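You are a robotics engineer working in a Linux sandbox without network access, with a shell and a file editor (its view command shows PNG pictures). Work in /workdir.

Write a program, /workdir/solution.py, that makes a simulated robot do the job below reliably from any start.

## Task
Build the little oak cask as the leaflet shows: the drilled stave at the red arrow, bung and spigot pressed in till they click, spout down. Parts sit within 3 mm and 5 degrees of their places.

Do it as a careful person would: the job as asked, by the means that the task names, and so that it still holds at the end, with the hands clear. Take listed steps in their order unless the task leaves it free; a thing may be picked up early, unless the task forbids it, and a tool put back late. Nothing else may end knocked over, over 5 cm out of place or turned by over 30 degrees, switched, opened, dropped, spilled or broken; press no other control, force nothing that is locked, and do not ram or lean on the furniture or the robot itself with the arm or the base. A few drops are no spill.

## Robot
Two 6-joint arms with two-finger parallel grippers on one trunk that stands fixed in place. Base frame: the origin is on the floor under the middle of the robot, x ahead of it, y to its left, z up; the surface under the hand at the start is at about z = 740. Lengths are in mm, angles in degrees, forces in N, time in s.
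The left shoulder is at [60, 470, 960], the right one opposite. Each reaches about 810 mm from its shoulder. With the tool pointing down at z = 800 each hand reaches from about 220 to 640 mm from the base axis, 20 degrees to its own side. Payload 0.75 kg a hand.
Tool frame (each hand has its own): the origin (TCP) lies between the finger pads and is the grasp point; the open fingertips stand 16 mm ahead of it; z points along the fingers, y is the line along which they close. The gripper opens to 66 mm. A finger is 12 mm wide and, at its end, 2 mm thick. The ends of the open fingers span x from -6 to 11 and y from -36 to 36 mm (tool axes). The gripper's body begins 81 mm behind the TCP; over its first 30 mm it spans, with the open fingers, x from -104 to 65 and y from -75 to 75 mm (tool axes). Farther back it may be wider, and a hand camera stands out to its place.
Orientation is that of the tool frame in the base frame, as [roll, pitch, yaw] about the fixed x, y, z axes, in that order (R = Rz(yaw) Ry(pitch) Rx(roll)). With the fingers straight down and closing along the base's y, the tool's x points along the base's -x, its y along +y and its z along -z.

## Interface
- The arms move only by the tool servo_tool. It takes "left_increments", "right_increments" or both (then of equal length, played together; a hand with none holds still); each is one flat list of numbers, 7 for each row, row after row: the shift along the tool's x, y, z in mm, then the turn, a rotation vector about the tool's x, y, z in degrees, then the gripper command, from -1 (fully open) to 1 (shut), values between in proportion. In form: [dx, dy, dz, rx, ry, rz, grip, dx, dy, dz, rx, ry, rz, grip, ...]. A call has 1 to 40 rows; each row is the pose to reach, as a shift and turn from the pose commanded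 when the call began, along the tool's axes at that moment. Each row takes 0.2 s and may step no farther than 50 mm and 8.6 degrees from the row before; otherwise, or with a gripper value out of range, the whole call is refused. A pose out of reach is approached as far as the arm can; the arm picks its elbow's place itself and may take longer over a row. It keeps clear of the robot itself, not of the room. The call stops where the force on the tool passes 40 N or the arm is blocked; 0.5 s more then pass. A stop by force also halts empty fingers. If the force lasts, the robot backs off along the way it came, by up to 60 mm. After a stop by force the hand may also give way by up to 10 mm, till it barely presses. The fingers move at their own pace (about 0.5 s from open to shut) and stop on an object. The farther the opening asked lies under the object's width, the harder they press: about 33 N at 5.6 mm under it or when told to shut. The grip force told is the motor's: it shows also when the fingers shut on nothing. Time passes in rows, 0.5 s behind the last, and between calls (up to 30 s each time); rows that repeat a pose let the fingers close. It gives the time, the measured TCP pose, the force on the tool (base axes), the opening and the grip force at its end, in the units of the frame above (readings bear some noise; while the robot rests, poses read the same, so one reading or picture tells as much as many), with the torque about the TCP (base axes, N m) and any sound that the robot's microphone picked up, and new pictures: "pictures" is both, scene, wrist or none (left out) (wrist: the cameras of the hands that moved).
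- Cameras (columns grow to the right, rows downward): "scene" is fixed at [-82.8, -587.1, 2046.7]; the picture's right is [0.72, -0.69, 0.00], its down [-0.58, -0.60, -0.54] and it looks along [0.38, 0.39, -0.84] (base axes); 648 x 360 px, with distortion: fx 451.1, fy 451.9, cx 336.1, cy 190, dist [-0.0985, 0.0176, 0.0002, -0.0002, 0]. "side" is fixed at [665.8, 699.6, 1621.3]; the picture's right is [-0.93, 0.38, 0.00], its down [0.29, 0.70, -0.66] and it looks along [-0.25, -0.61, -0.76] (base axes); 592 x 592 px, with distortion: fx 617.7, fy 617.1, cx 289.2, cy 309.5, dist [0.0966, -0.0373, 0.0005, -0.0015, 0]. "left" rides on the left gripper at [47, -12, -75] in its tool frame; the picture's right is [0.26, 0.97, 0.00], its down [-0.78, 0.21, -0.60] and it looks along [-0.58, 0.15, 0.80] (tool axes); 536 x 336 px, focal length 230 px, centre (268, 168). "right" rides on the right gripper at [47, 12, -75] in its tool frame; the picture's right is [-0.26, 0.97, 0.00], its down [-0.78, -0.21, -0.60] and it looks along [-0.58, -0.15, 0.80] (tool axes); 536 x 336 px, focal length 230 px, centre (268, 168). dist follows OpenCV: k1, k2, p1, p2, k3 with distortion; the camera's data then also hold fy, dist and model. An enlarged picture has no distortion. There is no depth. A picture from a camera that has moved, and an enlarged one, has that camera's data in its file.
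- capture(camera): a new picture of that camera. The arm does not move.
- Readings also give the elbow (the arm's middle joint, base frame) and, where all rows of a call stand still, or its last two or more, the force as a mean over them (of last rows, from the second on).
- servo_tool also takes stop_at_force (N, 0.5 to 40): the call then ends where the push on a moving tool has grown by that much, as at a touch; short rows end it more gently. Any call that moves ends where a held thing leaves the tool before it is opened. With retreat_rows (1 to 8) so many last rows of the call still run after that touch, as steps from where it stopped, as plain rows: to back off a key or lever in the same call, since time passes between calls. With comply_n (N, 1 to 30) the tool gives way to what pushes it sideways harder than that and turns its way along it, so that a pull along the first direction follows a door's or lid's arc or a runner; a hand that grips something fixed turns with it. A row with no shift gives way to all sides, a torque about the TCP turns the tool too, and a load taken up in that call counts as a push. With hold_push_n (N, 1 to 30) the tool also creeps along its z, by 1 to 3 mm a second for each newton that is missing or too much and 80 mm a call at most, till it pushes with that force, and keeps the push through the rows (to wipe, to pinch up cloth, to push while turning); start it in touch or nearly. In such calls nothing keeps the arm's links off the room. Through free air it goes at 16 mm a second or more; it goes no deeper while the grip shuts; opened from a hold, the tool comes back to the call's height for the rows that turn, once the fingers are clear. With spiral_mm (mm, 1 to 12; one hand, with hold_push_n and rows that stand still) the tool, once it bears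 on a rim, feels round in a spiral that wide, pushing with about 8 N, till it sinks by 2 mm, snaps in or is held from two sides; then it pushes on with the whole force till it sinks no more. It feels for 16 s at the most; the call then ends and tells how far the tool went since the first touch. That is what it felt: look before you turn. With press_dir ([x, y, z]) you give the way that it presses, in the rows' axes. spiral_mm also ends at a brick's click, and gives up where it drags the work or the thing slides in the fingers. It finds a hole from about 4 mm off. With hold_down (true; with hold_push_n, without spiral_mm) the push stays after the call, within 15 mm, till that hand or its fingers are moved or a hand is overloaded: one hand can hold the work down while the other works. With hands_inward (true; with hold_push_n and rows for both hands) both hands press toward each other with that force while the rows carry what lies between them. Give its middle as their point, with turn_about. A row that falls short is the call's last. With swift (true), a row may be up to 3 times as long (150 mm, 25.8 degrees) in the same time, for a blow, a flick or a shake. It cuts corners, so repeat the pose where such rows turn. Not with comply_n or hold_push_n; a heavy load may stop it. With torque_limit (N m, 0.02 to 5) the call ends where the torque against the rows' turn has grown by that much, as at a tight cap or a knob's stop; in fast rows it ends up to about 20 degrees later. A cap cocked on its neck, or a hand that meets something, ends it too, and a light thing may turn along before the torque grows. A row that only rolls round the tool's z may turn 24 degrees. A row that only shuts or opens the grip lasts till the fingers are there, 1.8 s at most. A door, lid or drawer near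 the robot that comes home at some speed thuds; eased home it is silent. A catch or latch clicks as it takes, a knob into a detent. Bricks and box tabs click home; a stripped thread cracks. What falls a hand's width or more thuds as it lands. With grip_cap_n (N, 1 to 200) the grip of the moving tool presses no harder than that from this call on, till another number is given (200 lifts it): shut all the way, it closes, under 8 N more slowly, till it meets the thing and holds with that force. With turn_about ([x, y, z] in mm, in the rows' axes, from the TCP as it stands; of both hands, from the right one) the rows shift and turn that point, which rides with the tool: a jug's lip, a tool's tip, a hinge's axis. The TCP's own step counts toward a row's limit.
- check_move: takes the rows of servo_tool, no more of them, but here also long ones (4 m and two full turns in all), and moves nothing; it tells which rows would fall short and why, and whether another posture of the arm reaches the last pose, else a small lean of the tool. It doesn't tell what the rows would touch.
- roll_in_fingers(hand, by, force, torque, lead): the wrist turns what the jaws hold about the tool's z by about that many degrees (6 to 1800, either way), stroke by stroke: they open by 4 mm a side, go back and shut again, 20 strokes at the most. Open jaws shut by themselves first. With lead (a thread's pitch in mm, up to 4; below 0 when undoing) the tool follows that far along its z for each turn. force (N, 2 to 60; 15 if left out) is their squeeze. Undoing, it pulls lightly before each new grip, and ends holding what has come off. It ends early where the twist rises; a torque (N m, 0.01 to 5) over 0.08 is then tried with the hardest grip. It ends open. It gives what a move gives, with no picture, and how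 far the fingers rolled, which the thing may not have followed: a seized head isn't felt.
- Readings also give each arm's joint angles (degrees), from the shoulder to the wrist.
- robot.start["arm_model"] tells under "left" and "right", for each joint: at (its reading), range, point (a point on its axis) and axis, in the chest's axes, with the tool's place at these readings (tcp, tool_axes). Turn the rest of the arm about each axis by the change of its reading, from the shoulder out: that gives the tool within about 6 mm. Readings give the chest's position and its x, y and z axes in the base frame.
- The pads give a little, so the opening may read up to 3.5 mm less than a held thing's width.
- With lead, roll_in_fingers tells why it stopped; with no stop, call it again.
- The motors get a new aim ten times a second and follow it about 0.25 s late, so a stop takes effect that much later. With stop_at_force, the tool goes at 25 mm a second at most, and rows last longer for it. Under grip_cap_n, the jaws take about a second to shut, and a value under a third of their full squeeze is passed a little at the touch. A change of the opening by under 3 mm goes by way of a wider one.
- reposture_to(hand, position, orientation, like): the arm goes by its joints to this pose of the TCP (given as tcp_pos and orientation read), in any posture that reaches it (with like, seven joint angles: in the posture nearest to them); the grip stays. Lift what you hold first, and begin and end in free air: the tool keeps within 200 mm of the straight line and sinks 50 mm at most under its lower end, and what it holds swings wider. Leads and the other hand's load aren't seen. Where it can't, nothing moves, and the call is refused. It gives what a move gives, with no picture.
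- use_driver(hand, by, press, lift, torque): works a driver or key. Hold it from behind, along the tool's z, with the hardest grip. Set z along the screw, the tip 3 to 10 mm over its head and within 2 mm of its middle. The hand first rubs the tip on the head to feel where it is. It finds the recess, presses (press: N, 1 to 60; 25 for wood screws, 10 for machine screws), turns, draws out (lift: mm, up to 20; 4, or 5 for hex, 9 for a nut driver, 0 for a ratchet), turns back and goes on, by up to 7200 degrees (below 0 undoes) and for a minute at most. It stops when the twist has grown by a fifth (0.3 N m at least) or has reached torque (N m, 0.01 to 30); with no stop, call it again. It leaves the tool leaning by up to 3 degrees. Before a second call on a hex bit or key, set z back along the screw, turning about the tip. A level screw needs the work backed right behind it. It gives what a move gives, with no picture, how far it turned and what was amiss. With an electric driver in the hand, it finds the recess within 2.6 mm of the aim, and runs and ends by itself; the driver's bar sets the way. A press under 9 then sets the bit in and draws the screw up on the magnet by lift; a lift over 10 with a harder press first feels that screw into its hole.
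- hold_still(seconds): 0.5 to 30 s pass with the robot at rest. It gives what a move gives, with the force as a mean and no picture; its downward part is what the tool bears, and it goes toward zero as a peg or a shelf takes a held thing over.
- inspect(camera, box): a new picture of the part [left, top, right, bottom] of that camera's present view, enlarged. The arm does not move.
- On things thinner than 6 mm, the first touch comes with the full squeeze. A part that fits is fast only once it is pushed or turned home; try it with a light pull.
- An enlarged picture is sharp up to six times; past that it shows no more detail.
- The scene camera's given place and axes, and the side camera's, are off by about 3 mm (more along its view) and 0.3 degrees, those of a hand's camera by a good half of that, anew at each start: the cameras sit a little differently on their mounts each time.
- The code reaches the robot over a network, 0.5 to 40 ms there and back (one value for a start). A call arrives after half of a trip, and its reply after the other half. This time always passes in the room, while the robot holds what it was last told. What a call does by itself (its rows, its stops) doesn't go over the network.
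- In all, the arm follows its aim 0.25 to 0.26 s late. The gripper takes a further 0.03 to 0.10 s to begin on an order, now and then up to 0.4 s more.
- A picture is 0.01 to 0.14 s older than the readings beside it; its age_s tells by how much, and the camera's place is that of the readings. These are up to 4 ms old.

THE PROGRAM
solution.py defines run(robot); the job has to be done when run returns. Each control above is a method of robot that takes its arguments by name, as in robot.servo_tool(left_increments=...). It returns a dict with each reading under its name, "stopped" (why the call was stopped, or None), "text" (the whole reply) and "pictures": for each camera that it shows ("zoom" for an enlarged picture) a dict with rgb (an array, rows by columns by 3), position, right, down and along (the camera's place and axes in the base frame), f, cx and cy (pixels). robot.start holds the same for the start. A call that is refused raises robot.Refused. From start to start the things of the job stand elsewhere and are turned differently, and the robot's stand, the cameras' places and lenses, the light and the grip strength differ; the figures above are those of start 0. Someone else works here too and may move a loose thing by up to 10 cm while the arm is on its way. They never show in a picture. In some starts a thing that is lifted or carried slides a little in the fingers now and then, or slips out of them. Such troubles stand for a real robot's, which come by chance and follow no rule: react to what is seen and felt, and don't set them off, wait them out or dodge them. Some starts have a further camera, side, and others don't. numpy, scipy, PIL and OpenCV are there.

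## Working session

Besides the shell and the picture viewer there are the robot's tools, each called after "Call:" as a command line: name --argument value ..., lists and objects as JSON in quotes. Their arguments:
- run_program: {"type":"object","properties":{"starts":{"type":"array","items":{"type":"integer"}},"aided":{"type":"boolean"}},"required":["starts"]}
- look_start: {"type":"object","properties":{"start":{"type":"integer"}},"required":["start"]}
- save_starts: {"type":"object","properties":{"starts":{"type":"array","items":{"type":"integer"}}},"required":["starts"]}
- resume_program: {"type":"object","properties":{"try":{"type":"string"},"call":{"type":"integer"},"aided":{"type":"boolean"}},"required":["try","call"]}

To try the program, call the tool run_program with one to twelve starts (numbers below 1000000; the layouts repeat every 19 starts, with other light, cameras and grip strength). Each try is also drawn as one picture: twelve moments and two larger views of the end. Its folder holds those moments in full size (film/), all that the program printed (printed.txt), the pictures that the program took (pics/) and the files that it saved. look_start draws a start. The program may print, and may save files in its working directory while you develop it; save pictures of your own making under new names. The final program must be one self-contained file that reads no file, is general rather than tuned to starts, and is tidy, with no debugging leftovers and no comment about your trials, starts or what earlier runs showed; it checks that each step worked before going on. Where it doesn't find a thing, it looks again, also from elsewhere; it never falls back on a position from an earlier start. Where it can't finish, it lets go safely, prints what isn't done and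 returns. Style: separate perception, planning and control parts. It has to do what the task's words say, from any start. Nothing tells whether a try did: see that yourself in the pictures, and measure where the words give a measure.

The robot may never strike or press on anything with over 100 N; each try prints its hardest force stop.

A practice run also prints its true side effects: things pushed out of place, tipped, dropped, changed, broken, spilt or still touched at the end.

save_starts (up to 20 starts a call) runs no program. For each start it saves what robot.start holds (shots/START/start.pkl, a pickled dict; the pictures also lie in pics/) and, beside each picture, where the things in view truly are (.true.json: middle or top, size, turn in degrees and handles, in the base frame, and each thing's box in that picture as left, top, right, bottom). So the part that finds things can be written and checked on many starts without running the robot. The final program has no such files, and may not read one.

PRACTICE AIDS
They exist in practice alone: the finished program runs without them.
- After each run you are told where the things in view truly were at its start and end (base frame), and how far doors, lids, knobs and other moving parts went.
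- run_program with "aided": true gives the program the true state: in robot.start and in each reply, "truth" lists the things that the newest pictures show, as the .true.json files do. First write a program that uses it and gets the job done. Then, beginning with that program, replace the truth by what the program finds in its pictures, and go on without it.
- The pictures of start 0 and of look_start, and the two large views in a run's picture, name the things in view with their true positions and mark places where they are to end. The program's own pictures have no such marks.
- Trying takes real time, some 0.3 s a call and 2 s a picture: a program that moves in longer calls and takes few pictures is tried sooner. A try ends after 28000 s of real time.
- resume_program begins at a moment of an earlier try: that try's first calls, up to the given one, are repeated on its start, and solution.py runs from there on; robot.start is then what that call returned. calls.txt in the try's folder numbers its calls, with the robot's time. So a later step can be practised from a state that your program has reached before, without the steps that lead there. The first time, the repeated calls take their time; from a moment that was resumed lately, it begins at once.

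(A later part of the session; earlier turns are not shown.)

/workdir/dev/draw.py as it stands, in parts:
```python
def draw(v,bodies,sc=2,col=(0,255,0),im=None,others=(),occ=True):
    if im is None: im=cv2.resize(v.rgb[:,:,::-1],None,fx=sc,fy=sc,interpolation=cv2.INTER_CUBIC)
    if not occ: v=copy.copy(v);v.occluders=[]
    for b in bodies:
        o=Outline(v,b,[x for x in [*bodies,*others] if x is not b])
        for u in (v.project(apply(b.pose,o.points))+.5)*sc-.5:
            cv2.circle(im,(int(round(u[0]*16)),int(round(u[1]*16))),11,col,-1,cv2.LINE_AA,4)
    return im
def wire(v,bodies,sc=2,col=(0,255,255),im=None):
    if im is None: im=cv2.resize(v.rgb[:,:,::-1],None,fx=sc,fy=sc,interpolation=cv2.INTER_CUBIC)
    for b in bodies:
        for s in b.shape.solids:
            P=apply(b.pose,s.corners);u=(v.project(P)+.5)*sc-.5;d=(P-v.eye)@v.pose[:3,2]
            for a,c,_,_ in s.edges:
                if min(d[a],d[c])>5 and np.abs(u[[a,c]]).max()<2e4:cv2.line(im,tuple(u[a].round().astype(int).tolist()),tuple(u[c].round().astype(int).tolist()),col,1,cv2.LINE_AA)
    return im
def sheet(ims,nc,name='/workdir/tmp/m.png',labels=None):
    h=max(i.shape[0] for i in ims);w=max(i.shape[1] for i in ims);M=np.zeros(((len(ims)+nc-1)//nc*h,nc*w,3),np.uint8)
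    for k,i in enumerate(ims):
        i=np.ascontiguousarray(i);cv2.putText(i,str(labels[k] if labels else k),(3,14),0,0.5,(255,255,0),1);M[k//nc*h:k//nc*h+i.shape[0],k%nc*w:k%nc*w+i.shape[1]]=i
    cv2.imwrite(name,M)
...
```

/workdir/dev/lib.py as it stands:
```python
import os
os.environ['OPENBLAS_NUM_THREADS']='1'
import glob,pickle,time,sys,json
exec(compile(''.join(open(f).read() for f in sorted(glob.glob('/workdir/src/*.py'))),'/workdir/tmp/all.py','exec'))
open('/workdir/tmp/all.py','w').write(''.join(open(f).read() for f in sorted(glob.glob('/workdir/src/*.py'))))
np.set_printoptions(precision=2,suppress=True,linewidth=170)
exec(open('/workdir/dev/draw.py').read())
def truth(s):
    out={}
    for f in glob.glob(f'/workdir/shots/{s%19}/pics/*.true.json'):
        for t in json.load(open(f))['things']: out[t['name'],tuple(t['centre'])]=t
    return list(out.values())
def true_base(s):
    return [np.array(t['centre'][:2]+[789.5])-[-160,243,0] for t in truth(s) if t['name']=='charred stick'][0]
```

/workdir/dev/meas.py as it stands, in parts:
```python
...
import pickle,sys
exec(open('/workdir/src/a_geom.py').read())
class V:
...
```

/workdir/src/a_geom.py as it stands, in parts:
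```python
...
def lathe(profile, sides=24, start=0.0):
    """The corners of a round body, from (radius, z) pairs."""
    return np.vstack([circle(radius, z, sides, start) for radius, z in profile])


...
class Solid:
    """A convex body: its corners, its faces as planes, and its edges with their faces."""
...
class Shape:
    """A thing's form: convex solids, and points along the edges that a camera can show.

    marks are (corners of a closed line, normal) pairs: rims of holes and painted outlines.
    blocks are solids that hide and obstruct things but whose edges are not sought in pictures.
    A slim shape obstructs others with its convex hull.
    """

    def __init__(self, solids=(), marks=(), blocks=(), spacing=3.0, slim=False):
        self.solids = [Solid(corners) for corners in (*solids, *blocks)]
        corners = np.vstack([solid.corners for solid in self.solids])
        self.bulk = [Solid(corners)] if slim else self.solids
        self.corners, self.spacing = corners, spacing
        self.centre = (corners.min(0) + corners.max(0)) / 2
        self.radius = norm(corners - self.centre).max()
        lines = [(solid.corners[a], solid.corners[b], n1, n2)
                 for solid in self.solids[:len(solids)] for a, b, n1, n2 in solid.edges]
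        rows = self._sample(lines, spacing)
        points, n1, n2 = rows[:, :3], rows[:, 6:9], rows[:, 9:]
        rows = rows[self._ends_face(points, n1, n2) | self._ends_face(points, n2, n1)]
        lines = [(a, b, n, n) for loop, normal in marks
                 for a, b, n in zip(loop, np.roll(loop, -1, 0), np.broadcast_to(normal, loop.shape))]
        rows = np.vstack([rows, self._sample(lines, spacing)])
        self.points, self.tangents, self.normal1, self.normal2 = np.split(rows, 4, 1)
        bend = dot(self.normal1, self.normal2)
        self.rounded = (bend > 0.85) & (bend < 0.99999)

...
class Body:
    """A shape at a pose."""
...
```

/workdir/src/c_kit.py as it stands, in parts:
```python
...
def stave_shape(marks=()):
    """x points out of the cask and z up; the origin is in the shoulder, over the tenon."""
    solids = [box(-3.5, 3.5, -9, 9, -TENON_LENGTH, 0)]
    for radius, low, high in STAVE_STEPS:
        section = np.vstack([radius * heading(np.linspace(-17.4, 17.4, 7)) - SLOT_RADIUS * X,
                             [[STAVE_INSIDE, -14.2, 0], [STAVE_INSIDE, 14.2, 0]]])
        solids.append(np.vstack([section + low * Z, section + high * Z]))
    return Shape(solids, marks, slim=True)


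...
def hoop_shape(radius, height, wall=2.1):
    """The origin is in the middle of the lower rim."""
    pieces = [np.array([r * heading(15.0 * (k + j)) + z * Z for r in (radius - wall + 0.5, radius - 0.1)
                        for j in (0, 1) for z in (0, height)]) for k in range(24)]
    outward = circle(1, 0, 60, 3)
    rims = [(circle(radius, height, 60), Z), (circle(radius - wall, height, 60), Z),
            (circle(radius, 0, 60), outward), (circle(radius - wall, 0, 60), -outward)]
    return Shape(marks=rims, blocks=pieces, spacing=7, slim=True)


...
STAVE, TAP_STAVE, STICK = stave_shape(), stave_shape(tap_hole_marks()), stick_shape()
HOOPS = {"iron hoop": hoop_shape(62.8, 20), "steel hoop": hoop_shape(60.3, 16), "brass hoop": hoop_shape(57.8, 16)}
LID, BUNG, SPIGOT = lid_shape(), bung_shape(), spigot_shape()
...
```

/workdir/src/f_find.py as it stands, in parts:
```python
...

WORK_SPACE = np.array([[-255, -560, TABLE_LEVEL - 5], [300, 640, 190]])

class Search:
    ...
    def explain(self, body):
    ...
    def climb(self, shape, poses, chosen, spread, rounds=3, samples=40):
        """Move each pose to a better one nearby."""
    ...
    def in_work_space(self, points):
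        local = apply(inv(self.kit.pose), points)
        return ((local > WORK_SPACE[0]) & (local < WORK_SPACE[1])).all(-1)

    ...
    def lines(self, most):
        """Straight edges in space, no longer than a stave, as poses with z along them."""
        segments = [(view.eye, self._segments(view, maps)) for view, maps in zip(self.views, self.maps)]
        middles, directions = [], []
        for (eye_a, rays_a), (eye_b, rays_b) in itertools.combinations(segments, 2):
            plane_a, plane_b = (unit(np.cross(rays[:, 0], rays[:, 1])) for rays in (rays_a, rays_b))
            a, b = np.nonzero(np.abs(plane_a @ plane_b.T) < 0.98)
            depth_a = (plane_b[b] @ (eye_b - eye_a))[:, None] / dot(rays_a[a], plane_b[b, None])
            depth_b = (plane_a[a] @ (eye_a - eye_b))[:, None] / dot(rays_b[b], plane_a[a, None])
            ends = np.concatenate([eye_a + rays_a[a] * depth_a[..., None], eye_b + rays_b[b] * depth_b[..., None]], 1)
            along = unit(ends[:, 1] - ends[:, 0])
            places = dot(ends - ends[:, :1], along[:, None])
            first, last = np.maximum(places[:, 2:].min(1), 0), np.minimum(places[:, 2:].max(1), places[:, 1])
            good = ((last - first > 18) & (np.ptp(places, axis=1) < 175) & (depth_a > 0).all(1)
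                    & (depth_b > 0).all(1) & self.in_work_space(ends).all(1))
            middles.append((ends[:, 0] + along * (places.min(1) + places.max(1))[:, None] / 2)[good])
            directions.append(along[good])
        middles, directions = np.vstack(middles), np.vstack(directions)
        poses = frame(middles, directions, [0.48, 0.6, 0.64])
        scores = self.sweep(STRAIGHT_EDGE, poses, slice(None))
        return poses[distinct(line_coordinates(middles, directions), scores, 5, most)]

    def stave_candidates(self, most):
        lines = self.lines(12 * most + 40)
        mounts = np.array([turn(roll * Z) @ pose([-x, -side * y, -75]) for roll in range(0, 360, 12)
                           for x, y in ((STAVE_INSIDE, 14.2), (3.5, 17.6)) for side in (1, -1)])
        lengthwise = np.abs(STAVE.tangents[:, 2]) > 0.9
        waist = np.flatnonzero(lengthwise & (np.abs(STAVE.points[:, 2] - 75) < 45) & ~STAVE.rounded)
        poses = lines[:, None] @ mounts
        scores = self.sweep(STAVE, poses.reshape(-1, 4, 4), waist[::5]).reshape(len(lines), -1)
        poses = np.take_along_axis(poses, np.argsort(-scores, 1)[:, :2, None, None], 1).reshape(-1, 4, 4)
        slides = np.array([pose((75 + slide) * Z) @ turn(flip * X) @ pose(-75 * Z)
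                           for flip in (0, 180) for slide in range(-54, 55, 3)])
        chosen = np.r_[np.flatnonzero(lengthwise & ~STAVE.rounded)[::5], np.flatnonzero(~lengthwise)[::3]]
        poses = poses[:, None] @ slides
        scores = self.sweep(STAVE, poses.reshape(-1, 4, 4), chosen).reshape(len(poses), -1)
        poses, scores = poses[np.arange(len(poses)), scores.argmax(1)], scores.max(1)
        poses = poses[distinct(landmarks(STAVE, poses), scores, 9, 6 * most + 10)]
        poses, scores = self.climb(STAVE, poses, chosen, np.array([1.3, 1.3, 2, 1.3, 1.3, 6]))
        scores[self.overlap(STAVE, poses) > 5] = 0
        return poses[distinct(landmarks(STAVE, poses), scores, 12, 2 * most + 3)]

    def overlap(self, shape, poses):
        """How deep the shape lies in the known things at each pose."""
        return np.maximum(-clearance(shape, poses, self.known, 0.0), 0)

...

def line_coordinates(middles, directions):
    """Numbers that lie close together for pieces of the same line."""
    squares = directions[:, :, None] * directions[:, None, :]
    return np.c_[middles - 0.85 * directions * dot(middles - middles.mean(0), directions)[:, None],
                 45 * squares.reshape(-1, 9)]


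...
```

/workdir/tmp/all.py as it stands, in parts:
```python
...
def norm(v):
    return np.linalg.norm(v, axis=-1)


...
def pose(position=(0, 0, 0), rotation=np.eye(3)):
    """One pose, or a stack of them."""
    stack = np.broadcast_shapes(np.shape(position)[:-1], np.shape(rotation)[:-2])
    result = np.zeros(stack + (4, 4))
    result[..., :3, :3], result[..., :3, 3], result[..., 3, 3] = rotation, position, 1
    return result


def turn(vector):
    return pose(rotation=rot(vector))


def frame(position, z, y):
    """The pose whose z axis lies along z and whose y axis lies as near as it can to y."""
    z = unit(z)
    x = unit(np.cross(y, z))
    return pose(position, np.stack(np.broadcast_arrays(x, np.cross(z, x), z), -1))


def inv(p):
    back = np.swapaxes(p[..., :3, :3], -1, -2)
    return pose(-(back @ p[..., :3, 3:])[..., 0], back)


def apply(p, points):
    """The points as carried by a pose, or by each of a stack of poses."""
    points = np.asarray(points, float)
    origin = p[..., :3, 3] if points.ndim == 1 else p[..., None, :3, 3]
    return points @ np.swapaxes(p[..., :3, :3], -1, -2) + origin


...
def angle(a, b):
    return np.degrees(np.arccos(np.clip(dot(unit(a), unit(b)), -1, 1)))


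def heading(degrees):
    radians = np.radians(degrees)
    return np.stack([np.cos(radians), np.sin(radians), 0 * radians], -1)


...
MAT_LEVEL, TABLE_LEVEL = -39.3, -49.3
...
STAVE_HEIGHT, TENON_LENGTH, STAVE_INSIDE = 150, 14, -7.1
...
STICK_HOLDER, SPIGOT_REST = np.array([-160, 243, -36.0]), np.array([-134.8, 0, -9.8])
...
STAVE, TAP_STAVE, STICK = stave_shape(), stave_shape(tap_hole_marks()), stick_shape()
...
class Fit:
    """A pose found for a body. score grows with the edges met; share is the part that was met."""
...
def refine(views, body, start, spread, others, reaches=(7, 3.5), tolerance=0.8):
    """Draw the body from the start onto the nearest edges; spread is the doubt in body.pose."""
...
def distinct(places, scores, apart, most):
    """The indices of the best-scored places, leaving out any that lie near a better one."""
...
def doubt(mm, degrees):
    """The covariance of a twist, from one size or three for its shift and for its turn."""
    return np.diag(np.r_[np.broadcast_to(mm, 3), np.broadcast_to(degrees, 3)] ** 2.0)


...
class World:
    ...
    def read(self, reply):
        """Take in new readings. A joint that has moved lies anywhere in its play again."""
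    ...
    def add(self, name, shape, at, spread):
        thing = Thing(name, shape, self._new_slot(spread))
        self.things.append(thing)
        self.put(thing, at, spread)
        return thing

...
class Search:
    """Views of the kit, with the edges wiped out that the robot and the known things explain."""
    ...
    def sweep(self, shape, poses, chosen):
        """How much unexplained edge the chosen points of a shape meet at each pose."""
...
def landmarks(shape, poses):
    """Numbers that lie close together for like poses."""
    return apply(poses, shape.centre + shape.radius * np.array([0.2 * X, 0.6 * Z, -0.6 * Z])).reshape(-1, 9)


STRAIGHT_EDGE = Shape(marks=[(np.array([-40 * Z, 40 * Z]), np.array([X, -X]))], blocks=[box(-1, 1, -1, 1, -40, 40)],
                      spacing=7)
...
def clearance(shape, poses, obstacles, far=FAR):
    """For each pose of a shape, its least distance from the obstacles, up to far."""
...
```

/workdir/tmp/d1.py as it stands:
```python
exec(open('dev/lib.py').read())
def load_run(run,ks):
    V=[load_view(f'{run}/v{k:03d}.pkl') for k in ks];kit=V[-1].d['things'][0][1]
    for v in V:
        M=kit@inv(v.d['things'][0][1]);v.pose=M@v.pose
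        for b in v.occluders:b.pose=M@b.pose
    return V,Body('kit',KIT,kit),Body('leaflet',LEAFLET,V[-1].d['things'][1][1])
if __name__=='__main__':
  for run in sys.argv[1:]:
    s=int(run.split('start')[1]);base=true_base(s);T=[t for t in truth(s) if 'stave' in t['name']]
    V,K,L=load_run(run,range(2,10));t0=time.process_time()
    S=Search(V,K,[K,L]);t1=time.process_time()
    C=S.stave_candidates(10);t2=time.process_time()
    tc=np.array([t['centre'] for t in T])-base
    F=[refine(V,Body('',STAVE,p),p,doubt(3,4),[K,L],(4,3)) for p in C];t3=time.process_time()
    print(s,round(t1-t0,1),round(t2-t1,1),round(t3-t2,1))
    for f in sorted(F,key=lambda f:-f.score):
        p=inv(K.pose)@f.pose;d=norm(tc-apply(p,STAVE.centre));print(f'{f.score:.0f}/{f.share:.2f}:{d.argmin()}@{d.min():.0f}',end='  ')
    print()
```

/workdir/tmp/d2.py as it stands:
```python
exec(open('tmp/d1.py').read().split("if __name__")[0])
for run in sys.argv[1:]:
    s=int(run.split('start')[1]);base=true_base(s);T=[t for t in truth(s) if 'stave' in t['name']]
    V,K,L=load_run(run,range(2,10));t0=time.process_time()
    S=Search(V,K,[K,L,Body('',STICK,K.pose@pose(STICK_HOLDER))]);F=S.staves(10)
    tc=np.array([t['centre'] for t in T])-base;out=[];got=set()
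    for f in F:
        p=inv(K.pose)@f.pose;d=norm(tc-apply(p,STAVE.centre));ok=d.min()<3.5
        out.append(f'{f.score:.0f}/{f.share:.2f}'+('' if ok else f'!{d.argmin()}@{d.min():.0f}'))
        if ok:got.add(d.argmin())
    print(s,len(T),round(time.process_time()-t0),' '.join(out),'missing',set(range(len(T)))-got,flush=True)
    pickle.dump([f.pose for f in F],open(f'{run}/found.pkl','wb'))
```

```bash
cd /workdir && python3 - <<'E'
s=open('/workdir/src/a_geom.py').read()
s=s.replace('''    A slim shape obstructs others with its convex hull.
''','''    bulk, if given, are simpler solids that stand for the shape where it must not bump.
''').replace("spacing=3.0, slim=False):","spacing=3.0, bulk=()):").replace("self.bulk = [Solid(corners)] if slim else self.solids","self.bulk = [Solid(corners) for corners in bulk] or self.solids")
open('/workdir/src/a_geom.py','w').write(s)
s=open('/workdir/src/c_kit.py').read()
s=s.replace("return Shape(solids, marks, slim=True)","return Shape(solids, marks, bulk=[np.vstack(solids[1:]), solids[0]])")
s=s.replace("spacing=7, slim=True)","spacing=7, bulk=[lathe([(radius, 0), (radius, height)])])")
s=s.replace("HOOPS = {","STAVE_BODY = Shape(blocks=[STAVE.bulk[0].corners])\nHOOPS = {")
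open('/workdir/src/c_kit.py','w').write(s)
s=open('/workdir/src/f_find.py').read()
s=s.replace("return np.maximum(-clearance(shape, poses, self.known, 0.0), 0)","return np.maximum(-clearance(STAVE_BODY if shape is STAVE else shape, poses, self.known, 0.0), 0)")
open('/workdir/src/f_find.py','w').write(s)
E
(python3 tmp/d2.py runs/011_start{0,1,2,4,6,7} > tmp/o1 & python3 tmp/d2.py runs/011_start{9,14,15,16} runs/010_start{3,13} > tmp/o2; wait); cat tmp/o1 tmp/o2
cat > tmp/d3.py <<'E'
exec(open('tmp/d1.py').read().split("if __name__")[0])
run=sys.argv[1];V,K,L=load_run(run,range(2,10));F=pickle.load(open(run+'/found.pkl','rb'))
sheet([draw(v,[Body('',STAVE,p) for p in F],1.15,others=[K]) for v in V],3)
E
python3 tmp/d3.py runs/011_start1
```

```text
0 10 10 187/0.72 170/0.64 158/0.55 110/0.58!6@16 140/0.62 127/0.60 119/0.57 116/0.58 108/0.59 99/0.56 missing {3}
1 10 23 115/0.55 118/0.56 109/0.56 100/0.55 96/0.47 58/0.38!7@173 42/0.38!3@11 missing {0, 3, 5, 8, 9}
2 10 22 160/0.58 143/0.57 124/0.58 85/0.46 81/0.46 68/0.41 78/0.51 61/0.43!7@188 missing {1, 4, 6}
4 10 24 155/0.55 133/0.56 116/0.51 108/0.54 134/0.61 85/0.52 77/0.52 78/0.48 53/0.42 missing {5}
6 10 23 113/0.58 109/0.52 91/0.55 90/0.58 76/0.47 60/0.39!7@289 58/0.40 55/0.39 54/0.49 40/0.45!4@6 missing {9, 4}
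7 10 20 213/0.65 148/0.57 143/0.56 120/0.55 99/0.56 77/0.47 73/0.47 67/0.50 60/0.43!7@189 39/0.36!3@5 missing {1, 3}
9 10 18 160/0.58 144/0.55 121/0.53 109/0.54 125/0.61 91/0.48 81/0.48!0@200 78/0.42!0@166 73/0.54!7@156 missing {0, 1, 5, 6}
14 10 13 141/0.53 122/0.58 122/0.49 123/0.50 126/0.56 100/0.60 91/0.55 103/0.52 94/0.51 67/0.48 missing {5}
15 10 24 126/0.60 103/0.49 91/0.49 88/0.46 80/0.47 92/0.48 68/0.41 70/0.50 missing {0, 2, 6}
16 10 26 138/0.61 127/0.51 88/0.46 81/0.49 90/0.55 35/0.39!7@178 missing {1, 3, 5, 6, 7}
3 10 15 185/0.63 156/0.54 157/0.53 142/0.66 130/0.55 130/0.55 133/0.53 100/0.56 85/0.56 119/0.58 missing {4}
13 10 24 156/0.55 114/0.54 97/0.48 92/0.53 75/0.42!7@9 73/0.52 51/0.40!7@181 missing {1, 2, 3, 6, 7}
```

View /workdir/tmp/m.png

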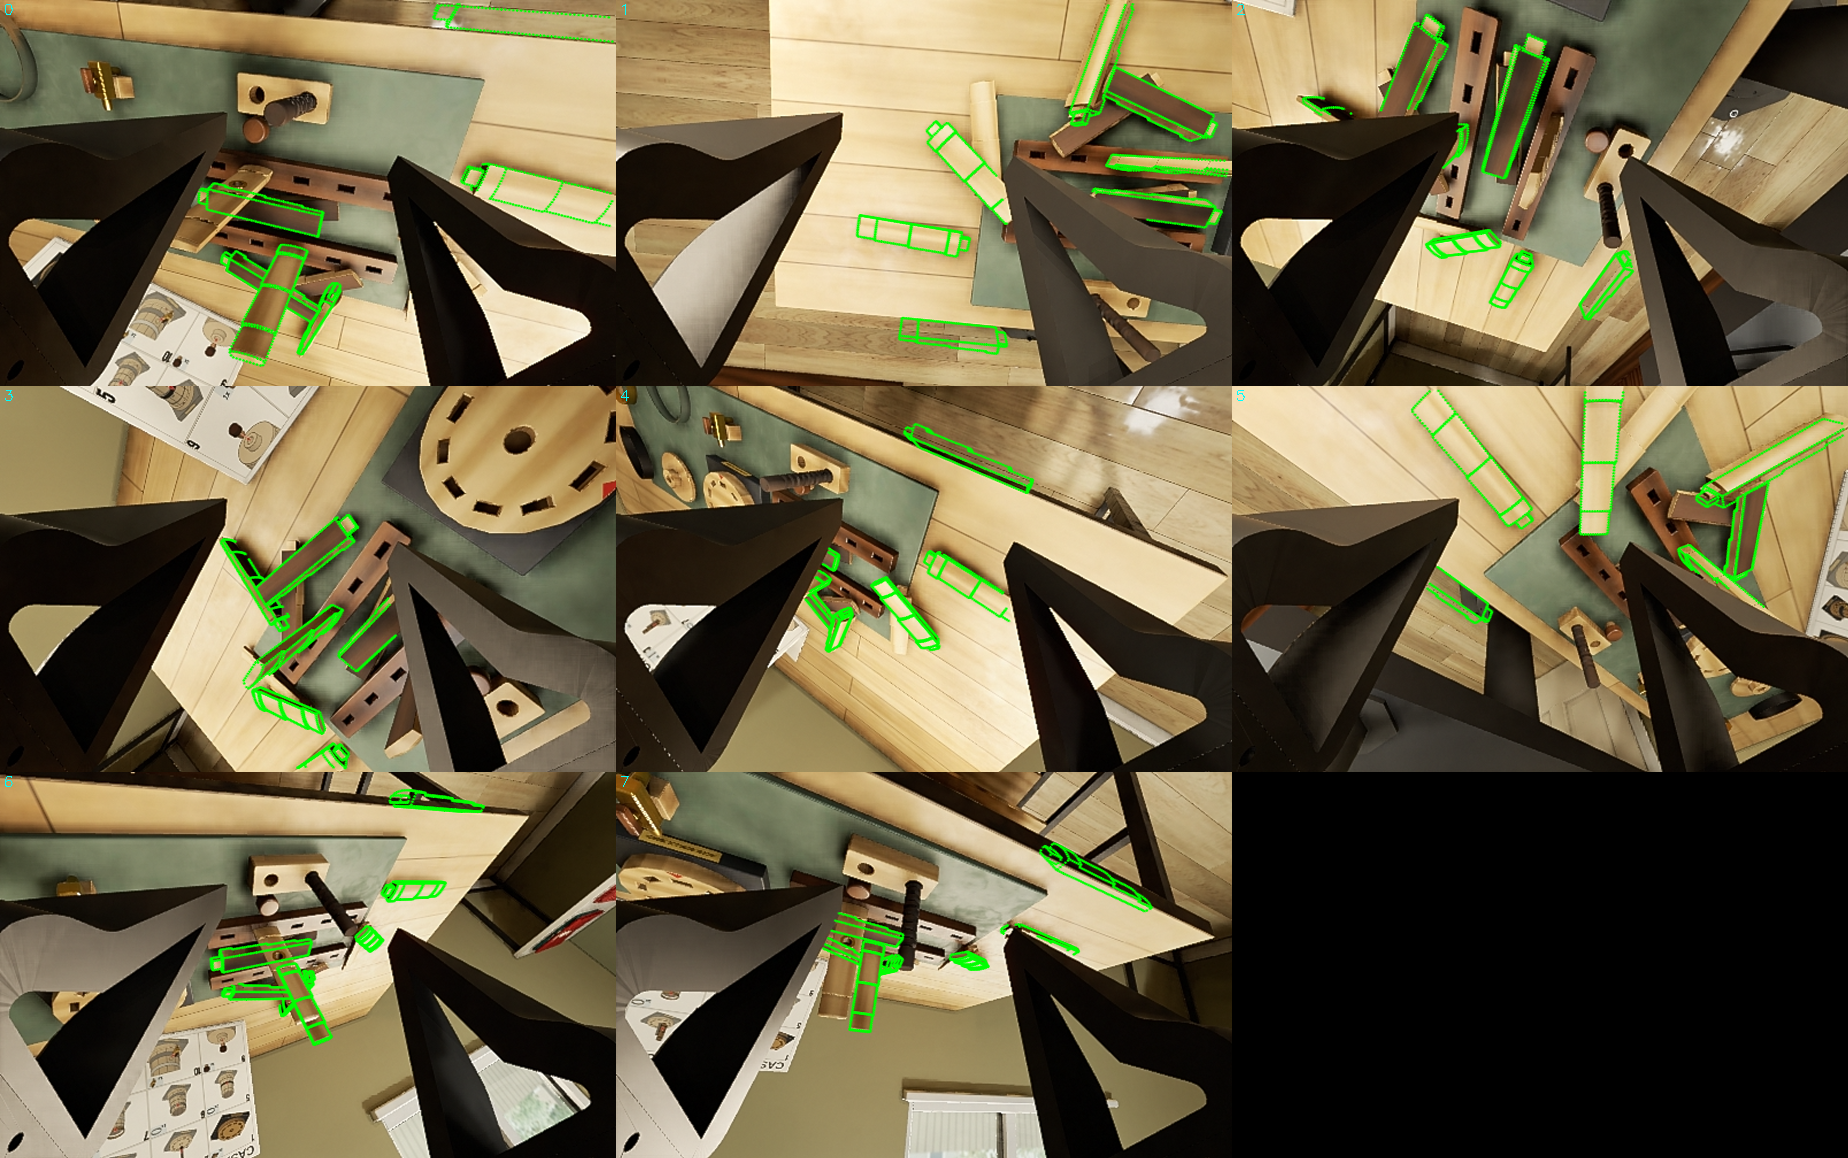

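```bash
cd /workdir && cat > dev/gt.py <<'E'
# reference stave poses (kit frame) from the true centres, yaw and tilt, refined on survey views
exec(open('tmp/d1.py').read().split("if __name__")[0])
for run in sys.argv[1:]:
    s=int(run.split('start')[1]);base=true_base(s);T=[t for t in truth(s) if 'stave' in t['name']]
    V,K,L=load_run(run,range(2,10));S=Search(V,K,[K,L]);out=[];sc=[]
    for t in T:
        c=np.array(t['centre'])-base
        # body x (width) has azimuth yaw; z has the given tilt
        R=[]
        for pitch in np.arange(-88,89,2.):
            wx=heading(t['yaw'])*np.cos(np.radians(pitch))+Z*np.sin(np.radians(pitch));F0=frame(0*Z,wx,Z)[:3,:3]
            for a in np.arange(0,360,1.):
                z=F0@heading(a)
                if abs(angle(z,Z)-(t['tilt'] if t['name']!='tap stave' else 2.5))<(0.8 if t['name']!='tap stave' else 5) and (t['name']!='tap stave' and t['tilt']>8 or abs(pitch)<7):
                    for sg in(1,-1):R.append(frame(c,z,sg*wx))
        P=K.pose@np.array(R)@pose(-STAVE.centre)
        q=S.sweep(STAVE,P,np.flatnonzero(~STAVE.rounded)[::3]);P=P[distinct(landmarks(STAVE,P),q,8,4)]
        f=max((refine(V,Body('',STAVE,p),p,doubt(.8,2),[K,L],(4,3)) for p in P),key=lambda f:f.score)
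        out.append(inv(K.pose)@f.pose);sc.append(round(f.score))
    B=[Body('',STAVE,K.pose@p) for p in out]
    print(s,[round(refine(V,b,b.pose,doubt(3,4),[K,L]+[x for x in B if x is not b],(3,)).score) for b in B],flush=True)
    pickle.dump(out,open(f'dev/gt{s%19}.pkl','wb'))
E
(python3 dev/gt.py runs/011_start{0,1,2,4,6,7} > tmp/o1 & python3 dev/gt.py runs/011_start{9,14,15,16} runs/010_start{3,13} > tmp/o2; wait); cat tmp/o1 tmp/o2
```

```text
0 [122, 109, 116, 44, 161, 141, 188, 98, 170, 130]
1 [78, 115, 99, 87, 114, 51, 118, 98, 61, 40]
2 [125, 55, 85, 80, 85, 82, 80, 68, 143, 161]
4 [107, 120, 77, 134, 77, 67, 84, 52, 149, 132]
6 [92, 90, 112, 77, 69, 71, 52, 56, 110, 94]
7 [119, 161, 87, 66, 142, 91, 66, 220, 149, 99]
9 [83, 67, 124, 98, 148, 101, 65, 125, 163, 106]
14 [125, 100, 91, 86, 137, 25, 69, 144, 122, 123]
15 [94, 93, 24, 68, 104, 73, 74, 85, 128, 78]
16 [129, 65, 143, 53, 93, 58, 67, 73, 88, 82]
3 [159, 86, 131, 119, 79, 104, 142, 184, 134, 158]
13 [112, 84, 72, 74, 97, 79, 68, 140, 155, 94]
```

```bash
cd /workdir && python3 - <<'E'
s=open('/workdir/src/f_find.py').read()
s=s.replace("WORK_SPACE = np.array([[-255, -560, TABLE_LEVEL - 5], [300, 640, 190]])","WORK_SPACE = np.array([[-290, -560, TABLE_LEVEL + 3], [330, 640, 190]])")
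s=s.replace("& self.in_work_space(ends).all(1))","& self.in_work_space(ends.mean(1)))")
open('/workdir/src/f_find.py','w').write(s)
E
cat > tmp/d4.py <<'E'
exec(open('tmp/d1.py').read().split("if __name__")[0])
for run in sys.argv[1:]:
    s=int(run.split('start')[1]);V,K,L=load_run(run,range(2,10));G=K.pose@np.array(pickle.load(open(f'dev/gt{s}.pkl','rb')))
    S=Search(V,K,[K,L,Body('',STICK,K.pose@pose(STICK_HOLDER))]);t=time.process_time();Ls=S.lines(600);t=time.process_time()-t
    out=[]
    for g in G:
        l=inv(g)@Ls;m=l[:,:3,3];d=np.min([norm(np.c_[m[:,0]-x,np.abs(m[:,1])-y]) for x,y in((STAVE_INSIDE,14.2),(3.5,17.6))],0)
        ok=np.flatnonzero((d<3.5)&(np.abs(l[:,2,2])>np.cos(np.radians(4)))&(np.abs(m[:,2]-75)<60));out.append(ok[:2].tolist())
    C=S.stave_candidates(10);lm=landmarks(STAVE,C)
    print(s,round(t,1),out,[(int(d.argmin()),int(d.min())) for d in [norm(lm-landmarks(STAVE,g)) for g in G]],flush=True)
E
(python3 tmp/d4.py runs/011_start{0,1,2,4,6,7} > tmp/o1 & python3 tmp/d4.py runs/011_start{9,14,15,16} runs/010_start{3,13} > tmp/o2; wait); cat tmp/o1 tmp/o2
```

```text
0 1.4 [[129, 149], [44, 53], [6, 7], [326], [82, 98], [8, 36], [4, 12], [16, 58], [0, 2], [13, 24]] [(8, 3), (10, 2), (1, 2), (21, 110), (2, 2), (3, 2), (4, 2), (7, 2), (0, 1), (5, 0)]
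1 1.4 [[117, 355], [95, 402], [16, 17], [6, 10], [22, 50], [100, 399], [0, 4], [41, 45], [9], []] [(4, 188), (4, 1), (0, 1), (13, 76), (2, 2), (19, 104), (3, 8), (1, 3), (0, 149), (4, 44)]
2 1.2 [[72, 91], [], [5, 11], [70], [198], [15, 16], [180, 182], [29, 64], [60, 74], [0, 1]] [(4, 1), (4, 244), (1, 1), (9, 2), (2, 222), (12, 7), (17, 279), (3, 1), (2, 2), (0, 2)]
4 1.2 [[73, 144], [2, 3], [27, 40], [13, 19], [9], [266, 317], [17, 26], [18, 28], [0, 1], [5, 11]] [(11, 2), (2, 2), (3, 3), (1, 1), (15, 2), (14, 98), (8, 2), (12, 35), (0, 0), (17, 26)]
6 1.2 [[96, 113], [8, 27], [0, 1], [49, 50], [18, 382], [11, 19], [200, 443], [23, 24], [6, 20], [69, 88]] [(6, 1), (1, 2), (0, 2), (8, 5), (16, 35), (3, 1), (9, 173), (5, 3), (2, 1), (6, 92)]
7 1.4 [[15, 58], [168, 219], [9, 23], [1, 7], [117, 226], [8, 13], [27, 30], [0, 3], [41, 71], [4, 6]] [(2, 1), (2, 217), (10, 2), (20, 26), (7, 1), (3, 3), (13, 2), (0, 2), (1, 2), (4, 2)]
9 1.4 [[301, 535], [90, 143], [5, 7], [55, 112], [33, 41], [172, 400], [258, 432], [0, 1], [6, 10], [30, 100]] [(9, 91), (18, 2), (0, 1), (7, 1), (8, 3), (18, 167), (8, 173), (2, 2), (1, 2), (9, 2)]
14 1.2 [[52, 84], [28, 80], [39, 40], [3, 41], [4, 5], [439], [79], [7, 8], [6, 27], [387, 391]] [(3, 1), (7, 3), (8, 3), (2, 2), (9, 2), (7, 154), (4, 3), (1, 3), (0, 2), (6, 7)]
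15 1.4 [[325, 511], [4, 7], [3, 13], [5, 6], [140, 230], [96, 109], [], [3, 11], [0, 8], [1, 2]] [(0, 187), (0, 1), (5, 47), (4, 2), (7, 1), (14, 3), (7, 187), (2, 1), (1, 3), (3, 3)]
16 1.2 [[28, 300], [104, 162], [0, 1], [13, 15], [52, 150], [421, 545], [74], [6, 38], [33, 48], [2, 7]] [(2, 1), (4, 250), (0, 5), (5, 35), (0, 207), (1, 154), (1, 322), (12, 194), (14, 1), (1, 3)]
3 1.4 [[27, 28], [33, 54], [5, 18], [76, 167], [20, 46], [188, 248], [4, 7], [0, 1], [22, 30], [29, 71]] [(7, 2), (14, 1), (3, 3), (5, 205), (4, 231), (5, 189), (13, 3), (0, 1), (6, 4), (5, 1)]
13 1.1 [[12, 32], [198, 351], [10], [5, 7], [25, 97], [9, 19], [96, 177], [0, 238], [6, 16], [8, 11]] [(2, 1), (1, 169), (12, 39), (9, 4), (4, 2), (8, 6), (9, 140), (3, 17), (0, 2), (1, 4)]
```

```bash
cd /workdir && python3 - <<'E'
s=open('/workdir/src/f_find.py').read()
a=s.index('    def stave_candidates');b=s.index('    def overlap')
s=s[:a]+'''    def best_variant(self, shape, poses, changes, chosen):
        """For each pose, the best one that these changes make of it."""
        tried = poses[:, None] @ changes
        scores = self.sweep(shape, tried.reshape(-1, 4, 4), chosen).reshape(len(poses), -1)
        return tried[np.arange(len(poses)), scores.argmax(1)], scores.max(1)

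    def stave_candidates(self, most):
        lines = self.lines(30 * most + 150)
        lengthwise = (np.abs(STAVE.tangents[:, 2]) > 0.9) & ~STAVE.rounded
        waist = np.flatnonzero(lengthwise & (np.abs(STAVE.points[:, 2] - 75) < 55))[::7]
        whole = np.r_[np.flatnonzero(lengthwise)[::6], np.flatnonzero(np.abs(STAVE.tangents[:, 2]) < 0.9)[::3]]
        slides = np.array([pose((75 + slide) * Z) @ turn(flip * X) @ pose(-75 * Z)
                           for flip in (0, 180) for slide in np.arange(-56, 57, 2.5)])
        rolled = [self.best_variant(STAVE, lines, np.array([turn(roll * Z) @ pose([-x, -side * y, -75])
                                                           for roll in range(0, 360, 12)
                                                           for side in (1, -1)]), waist)
                  for x, y in ((STAVE_INSIDE, 14.2), (3.5, 17.6))]
        poses, scores = map(np.concatenate, zip(*rolled))
        for chosen, count in ((waist, 14 * most + 50), (whole, 5 * most + 20)):
            scores[self.overlap(STAVE, poses) > 8] = 0
            poses = poses[distinct(landmarks(STAVE, poses), scores, 8, count)]
            poses = self.climb(STAVE, poses, chosen, np.array([1.3, 1.3, 1, 1.3, 1.3, 6]))[0]
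            poses, scores = self.best_variant(STAVE, poses, slides, whole)
        scores[self.overlap(STAVE, poses) > 5] = 0
        best = distinct(landmarks(STAVE, poses), scores, 12, 2 * most + 3)
        self.last_scores = scores[best]
        return poses[best]

'''+s[b:]
open('/workdir/src/f_find.py','w').write(s)
s=open('/workdir/tmp/d4.py').read()
s=s.replace("C=S.stave_candidates(10)","t=time.process_time();C=S.stave_candidates(10);t=time.process_time()-t").replace("print(s,round(t,1),out,","print(s,round(t,1),S.last_scores.round().astype(int),")
open('/workdir/tmp/d4.py','w').write(s)
E
(python3 tmp/d4.py runs/011_start{0,1,2,4,6,7} > tmp/o1 & python3 tmp/d4.py runs/011_start{9,14,15,16} runs/010_start{3,13} > tmp/o2; wait); cat tmp/o1 tmp/o2
```

```text
0 4.0 [27 27 26 24 23 23 22 20 20 19 17 17 16 16 16 16 16 15 15 15 15 15 15] [(7, 3), (11, 4), (0, 4), (16, 1), (2, 2), (4, 2), (3, 1), (6, 2), (1, 1), (5, 1)]
1 3.8 [29 21 19 18 16 16 15 14 14 14 13 13 13 12 12 12 12 11 11 11 11 11 11] [(4, 188), (4, 1), (0, 2), (16, 7), (3, 2), (10, 6), (1, 1), (2, 3), (0, 150), (4, 46)]
2 3.9 [26 25 23 22 21 20 20 20 19 18 17 17 16 15 14 14 13 13 12 12 12 12 12] [(6, 2), (6, 245), (1, 3), (10, 4), (9, 4), (4, 2), (5, 4), (3, 0), (2, 1), (0, 3)]
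4 3.3 [32 29 28 24 22 22 22 21 19 18 18 18 17 17 17 17 17 17 16 16 16 15 15] [(13, 2), (2, 1), (3, 2), (1, 1), (9, 2), (19, 140), (10, 3), (11, 333), (0, 2), (6, 2)]
6 3.2 [27 26 26 22 21 17 17 17 16 16 16 15 15 15 14 14 13 13 13 12 12 12 12] [(13, 2), (0, 2), (1, 2), (6, 2), (2, 131), (4, 3), (16, 1), (19, 20), (2, 1), (13, 92)]
7 3.6 [27 25 23 20 19 19 18 18 16 16 15 15 14 14 14 14 14 13 13 13 13 13 13] [(2, 3), (17, 7), (5, 2), (19, 26), (6, 3), (8, 4), (9, 2), (0, 1), (1, 1), (3, 2)]
9 3.4 [35 32 27 23 23 22 20 18 18 18 17 17 16 15 15 14 14 13 13 12 12 12 11] [(18, 170), (13, 168), (0, 3), (6, 2), (9, 2), (13, 2), (12, 2), (2, 4), (1, 1), (18, 143)]
14 3.1 [29 28 21 21 20 20 18 18 18 17 16 16 15 14 14 13 13 12 12 12 12 12 11] [(5, 202), (5, 242), (7, 1), (2, 3), (5, 258), (5, 212), (5, 3), (1, 1), (0, 1), (21, 171)]
15 3.3 [28 28 27 26 23 22 21 21 20 19 18 18 18 17 17 17 16 16 16 16 16 15 14] [(0, 187), (0, 2), (6, 47), (4, 2), (7, 5), (20, 5), (7, 187), (2, 2), (1, 3), (3, 3)]
16 3.5 [29 24 24 23 22 21 20 19 19 17 16 16 16 16 16 16 15 15 15 15 15 14 14] [(2, 2), (6, 247), (0, 2), (4, 1), (13, 4), (1, 156), (1, 321), (5, 2), (20, 1), (1, 3)]
3 3.5 [39 29 28 28 27 26 24 24 23 22 21 21 20 19 19 18 18 17 17 17 16 16 15] [(7, 2), (13, 1), (2, 1), (11, 1), (19, 109), (19, 1), (16, 3), (0, 4), (3, 5), (4, 1)]
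13 3.7 [25 24 24 20 17 17 16 16 16 16 16 16 15 15 15 14 14 13 13 13 12 11 11] [(3, 0), (8, 166), (5, 27), (15, 38), (6, 2), (12, 1), (15, 135), (1, 3), (0, 2), (2, 2)]
```

```bash
cd /workdir && cat > tmp/d5.py <<'E'
exec(open('tmp/d1.py').read().split("if __name__")[0])
run=sys.argv[1]
s=int(run.split('start')[1]);V,K,L=load_run(run,range(2,10));G=K.pose@np.array(pickle.load(open(f'dev/gt{s}.pkl','rb')))
S=Search(V,K,[K,L,Body('',STICK,K.pose@pose(STICK_HOLDER))]);C=S.stave_candidates(10)
bad=[c for c in C if norm(landmarks(STAVE,G)-landmarks(STAVE,c)).min()>9]
lengthwise = (np.abs(STAVE.tangents[:, 2]) > 0.9) & ~STAVE.rounded
whole = np.r_[np.flatnonzero(lengthwise)[::6], np.flatnonzero(np.abs(STAVE.tangents[:, 2]) < 0.9)[::3]]
print(S.sweep(STAVE,G,whole).round(),len(whole))
ims=[]
for v,m in list(zip(V,S.maps))[:3]:
    ims.append(wire(v,[Body('',STAVE_BODY,c) for c in bad],1))
for v,m in list(zip(V,S.maps))[:3]:
    ims.append(cv2.cvtColor(np.clip(m.max(0).astype(int)*3,0,255).astype(np.uint8),cv2.COLOR_GRAY2BGR))
sheet(ims,3)
E
python3 tmp/d5.py runs/011_start14
```

```text
[24. 16. 18. 24. 17.  9. 21. 30. 30. 25.] 94
```

View /workdir/tmp/m.png

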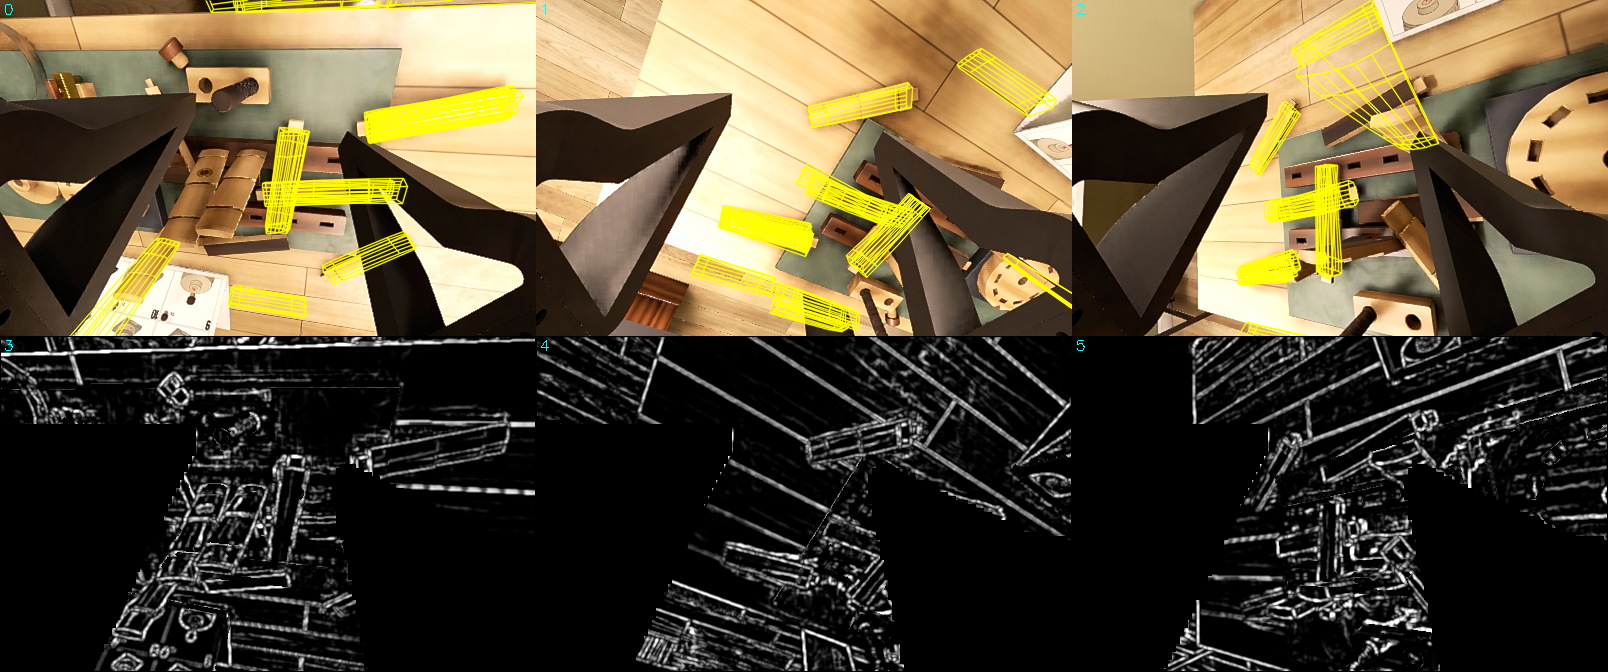

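```bash
cd /workdir && python3 - <<'E'
s=open('/workdir/src/f_find.py').read()
a=s.index('    def stave_candidates');b=s.index('\n\ndef line_coordinates')
s=s[:a]+'''    def stave_candidates(self, most):
        lines = self.lines(25 * most + 150)
        rolled = [self.best_variant(STAVE, lines, np.array([turn(roll * Z) @ pose([-x, -side * y, -75])
                                                           for roll in range(0, 360, 12)
                                                           for side in (1, -1)]), STAVE_WAIST)
                  for x, y in ((STAVE_INSIDE, 14.2), (3.5, 17.6))]
        poses, scores = map(np.concatenate, zip(*rolled))
        poses = poses[distinct(landmarks(STAVE, poses), scores, 10, 14 * most + 60)]
        poses = self.climb(STAVE, poses, STAVE_WAIST, STAVE_STRAY)[0]
        return self.best_variant(STAVE, poses, STAVE_SLIDES, STAVE_EDGES)[0]

    def overlap(self, shape, poses):
        """How deep the shape lies in the known things at each pose."""
        return np.maximum(-clearance(STAVE_BODY if shape is STAVE else shape, poses, self.known, 0.0), 0)

    def fit(self, shape, start):
        fit = refine(self.views, Body("", shape, start), start, doubt(3, 4), self.known, (4, 3))
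        fit.score -= 8 * max(self.overlap(shape, fit.pose[None])[0] - 3, 0) ** 2
        return fit

    def fit_stave(self, start):
        """Fit a stave either end first and either face up."""
        poses = start @ np.array([pose(STAVE.centre * [1, 0, 0] + 75 * Z) @ turn(flip) @ pose(-STAVE.centre * [1, 0, 0] - 75 * Z)
                                  for flip in (0 * X, 180 * X, 180 * Y, 180 * Z)])
        for _ in range(2):
            poses = self.climb(STAVE, poses, STAVE_EDGES, STAVE_STRAY, samples=60)[0]
            poses, scores = self.best_variant(STAVE, poses, STAVE_SLIDES[len(STAVE_SLIDES) // 4 - 8:][:17], STAVE_EDGES)
        return max((self.fit(STAVE, at) for at in poses[scores >= 0.85 * scores.max()]), key=lambda fit: fit.score, default=Fit(start, 0))

    def staves(self, wanted):
        """Up to so many staves, the clearest first; each that is found helps to find the next."""
        found = []
        for least in (60, 42, 42):
            pool, misses, before = self.stave_candidates(wanted - len(found)), 0, len(found)
            while len(found) < wanted and misses < 6:
                pool = pool[self.overlap(STAVE, pool) < 7]
                if not len(pool):
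                    break
                best = pool[self.sweep(STAVE, pool, STAVE_EDGES).argmax()]
                fit = self.fit_stave(best)
                pool = pool[norm(landmarks(STAVE, pool) - landmarks(STAVE, best)) > 20]
                if fit.score > least:
                    found.append(fit)
                    self.explain(Body("stave", STAVE, fit.pose))
                else:
                    misses += 1
            if len(found) == wanted or (len(found) == before and least < 50):
                break
        return found
'''+s[b:]+'''LENGTHWISE = np.abs(STAVE.tangents[:, 2]) > 0.9
STAVE_WAIST = np.flatnonzero(LENGTHWISE & ~STAVE.rounded & (np.abs(STAVE.points[:, 2] - 75) < 55))[::7]
STAVE_EDGES = np.r_[np.flatnonzero(LENGTHWISE & ~STAVE.rounded)[::6], np.flatnonzero(~LENGTHWISE)[::3]]
STAVE_SLIDES = np.array([pose((75 + slide) * Z) @ turn(flip * X) @ pose(-75 * Z)
                         for flip in (0, 180) for slide in np.arange(-55, 56, 2.5)])
STAVE_STRAY = np.array([1.3, 1.3, 1, 1.3, 1.3, 6])
'''
open('/workdir/src/f_find.py','w').write(s)
E
cat > tmp/d2.py <<'E'
exec(open('tmp/d1.py').read().split("if __name__")[0])
for run in sys.argv[1:]:
    s=int(run.split('start')[1]);V,K,L=load_run(run,range(2,10));G=K.pose@np.array(pickle.load(open(f'dev/gt{s}.pkl','rb')));t0=time.process_time()
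    S=Search(V,K,[K,L,Body('',STICK,K.pose@pose(STICK_HOLDER))]);F=S.staves(10)
    out=[];got=set()
    for f in F:
        d=norm(landmarks(STAVE,G)-landmarks(STAVE,f.pose));ok=d.min()<6;c=norm(apply(G,STAVE.centre)-apply(f.pose,STAVE.centre))
        out.append(f'{f.score:.0f}/{f.share:.2f}'+('' if ok else f'!{c.argmin()}@{c.min():.0f},{d[c.argmin()]:.0f}'))
        if ok:got.add(d.argmin())
    print(s,round(time.process_time()-t0),' '.join(out),'missing',set(range(len(G)))-got,flush=True)
    pickle.dump([f.pose for f in F],open(f'{run}/found.pkl','wb'))
E
(python3 tmp/d2.py runs/011_start{0,1,2,4,6,7} > tmp/o1 & python3 tmp/d2.py runs/011_start{9,14,15,16} runs/010_start{3,13} > tmp/o2; wait); cat tmp/o1 tmp/o2
```

```text
0 12 115/0.58 170/0.64 136/0.58 187/0.72 127/0.60 159/0.56 99/0.56 119/0.57 109/0.60 44/0.40 missing set()
1 17 100/0.55 110/0.52 93/0.47 112/0.54 107/0.55 84/0.51 48/0.44 63/0.40!7@173,340 42/0.35!0@212,376 missing {0, 8, 9}
2 13 159/0.58 143/0.57 85/0.46 68/0.41 125/0.58 81/0.46 79/0.51 78/0.51 83/0.51 missing {1}
4 11 152/0.55 133/0.56 115/0.51 77/0.52 130/0.60 85/0.52 77/0.48 108/0.54 52/0.40!7@3,36 67/0.46 missing {7}
6 16 113/0.58 109/0.52 82/0.52 77/0.47 57/0.40 55/0.39 94/0.53 53/0.49 missing {9, 4}
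7 10 213/0.65 148/0.57 97/0.55 119/0.55 70/0.43 143/0.56 73/0.47 66/0.50 163/0.70 63/0.44 missing set()
9 11 121/0.53 160/0.58 124/0.60 144/0.55 88/0.46 80/0.42!0@166,299 109/0.55 96/0.54 62/0.50 58/0.45 missing {0}
14 11 140/0.53 114/0.51 99/0.51 119/0.48 65/0.46 87/0.52 131/0.67 missing {1, 5, 9}
15 12 127/0.60 90/0.49 87/0.45 76/0.45 67/0.41 103/0.49 69/0.49 95/0.54 missing {2, 6}
16 16 138/0.61 76/0.46 72/0.46 131/0.52 53/0.42 94/0.49 missing {8, 1, 5, 6}
3 7 186/0.63 124/0.52 157/0.54 158/0.53 134/0.53 99/0.56 85/0.56 142/0.66 119/0.58 75/0.57 missing set()
13 17 156/0.55 85/0.47 140/0.56 114/0.54 97/0.48 63/0.41!7@200,371 74/0.52 76/0.50 47/0.38!2@17,30 missing {1, 2, 6}
```

```bash
cd /workdir && cat > tmp/d6.py <<'E'
exec(open('tmp/d1.py').read().split("if __name__")[0])
for s in range(19):
    b=true_base(s);T=truth(s);print(s,b[:2],'min x',min((round(t['centre'][0]-b[0]),t['name']) for t in T),'max y',max(t['centre'][1] for t in T),end=' | ')
    run=[r for r in glob.glob(f'runs/01[01]_start{s}')]
    if run:
        V,K,L=load_run(run[0],range(2,14));xs=np.arange(-330,-205,1.);sc=0
        S=Search(V,K,[K,L]);sc=sum(S.sweep(STRAIGHT_EDGE,K.pose@frame(np.c_[xs,0*xs+y,0*xs+TABLE_LEVEL],Y,Z),slice(None)) for y in range(-400,500,80))
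        print(xs[sc.argmax()],end='')
    print()
E
python3 tmp/d6.py
```

```text
0 [518. -20.] min x (-197, 'cork bung') max y 404.0 | -240.0
1 [568.  30.] min x (-165, 'steel hoop') max y 536.0 | -240.0
2 [518.  30.] min x (-220, 'cork bung') max y 529.0 | -239.0
3 [518. -70.] min x (-178, 'brass hoop') max y 393.0 | -240.0
4 [518.  30.] min x (-187, 'oak stave') max y 492.0 | -239.0
5 [518.  30.] min x (-165, 'brass hoop') max y 519.0 | 
6 [518.  80.] min x (-169, 'steel hoop') max y 508.0 | -240.0
7 [518. -70.] min x (-221, 'cork bung') max y 307.0 | -240.0
8 [518.  30.] min x (-171, 'steel hoop') max y 552.0 | 
9 [468. -70.] min x (-160, 'charred stick') max y 379.0 | -239.0
10 [468. -20.] min x (-160, 'charred stick') max y 417.0 | 
11 [518.  30.] min x (-171, 'brass hoop') max y 429.0 | 
12 [518.  30.] min x (-168, 'brass hoop') max y 413.0 | 
13 [518. -70.] min x (-225, 'cork bung') max y 349.0 | -240.0
14 [568. -20.] min x (-194, 'cork bung') max y 433.0 | -239.0
15 [568.  30.] min x (-160, 'charred stick') max y 434.0 | -240.0
16 [518.  30.] min x (-238, 'oak stave') max y 443.0 | -239.0
17 [518. -20.] min x (-161, 'brass hoop') max y 355.0 | 
18 [518. -20.] min x (-160, 'charred stick') max y 409.0 | 
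```

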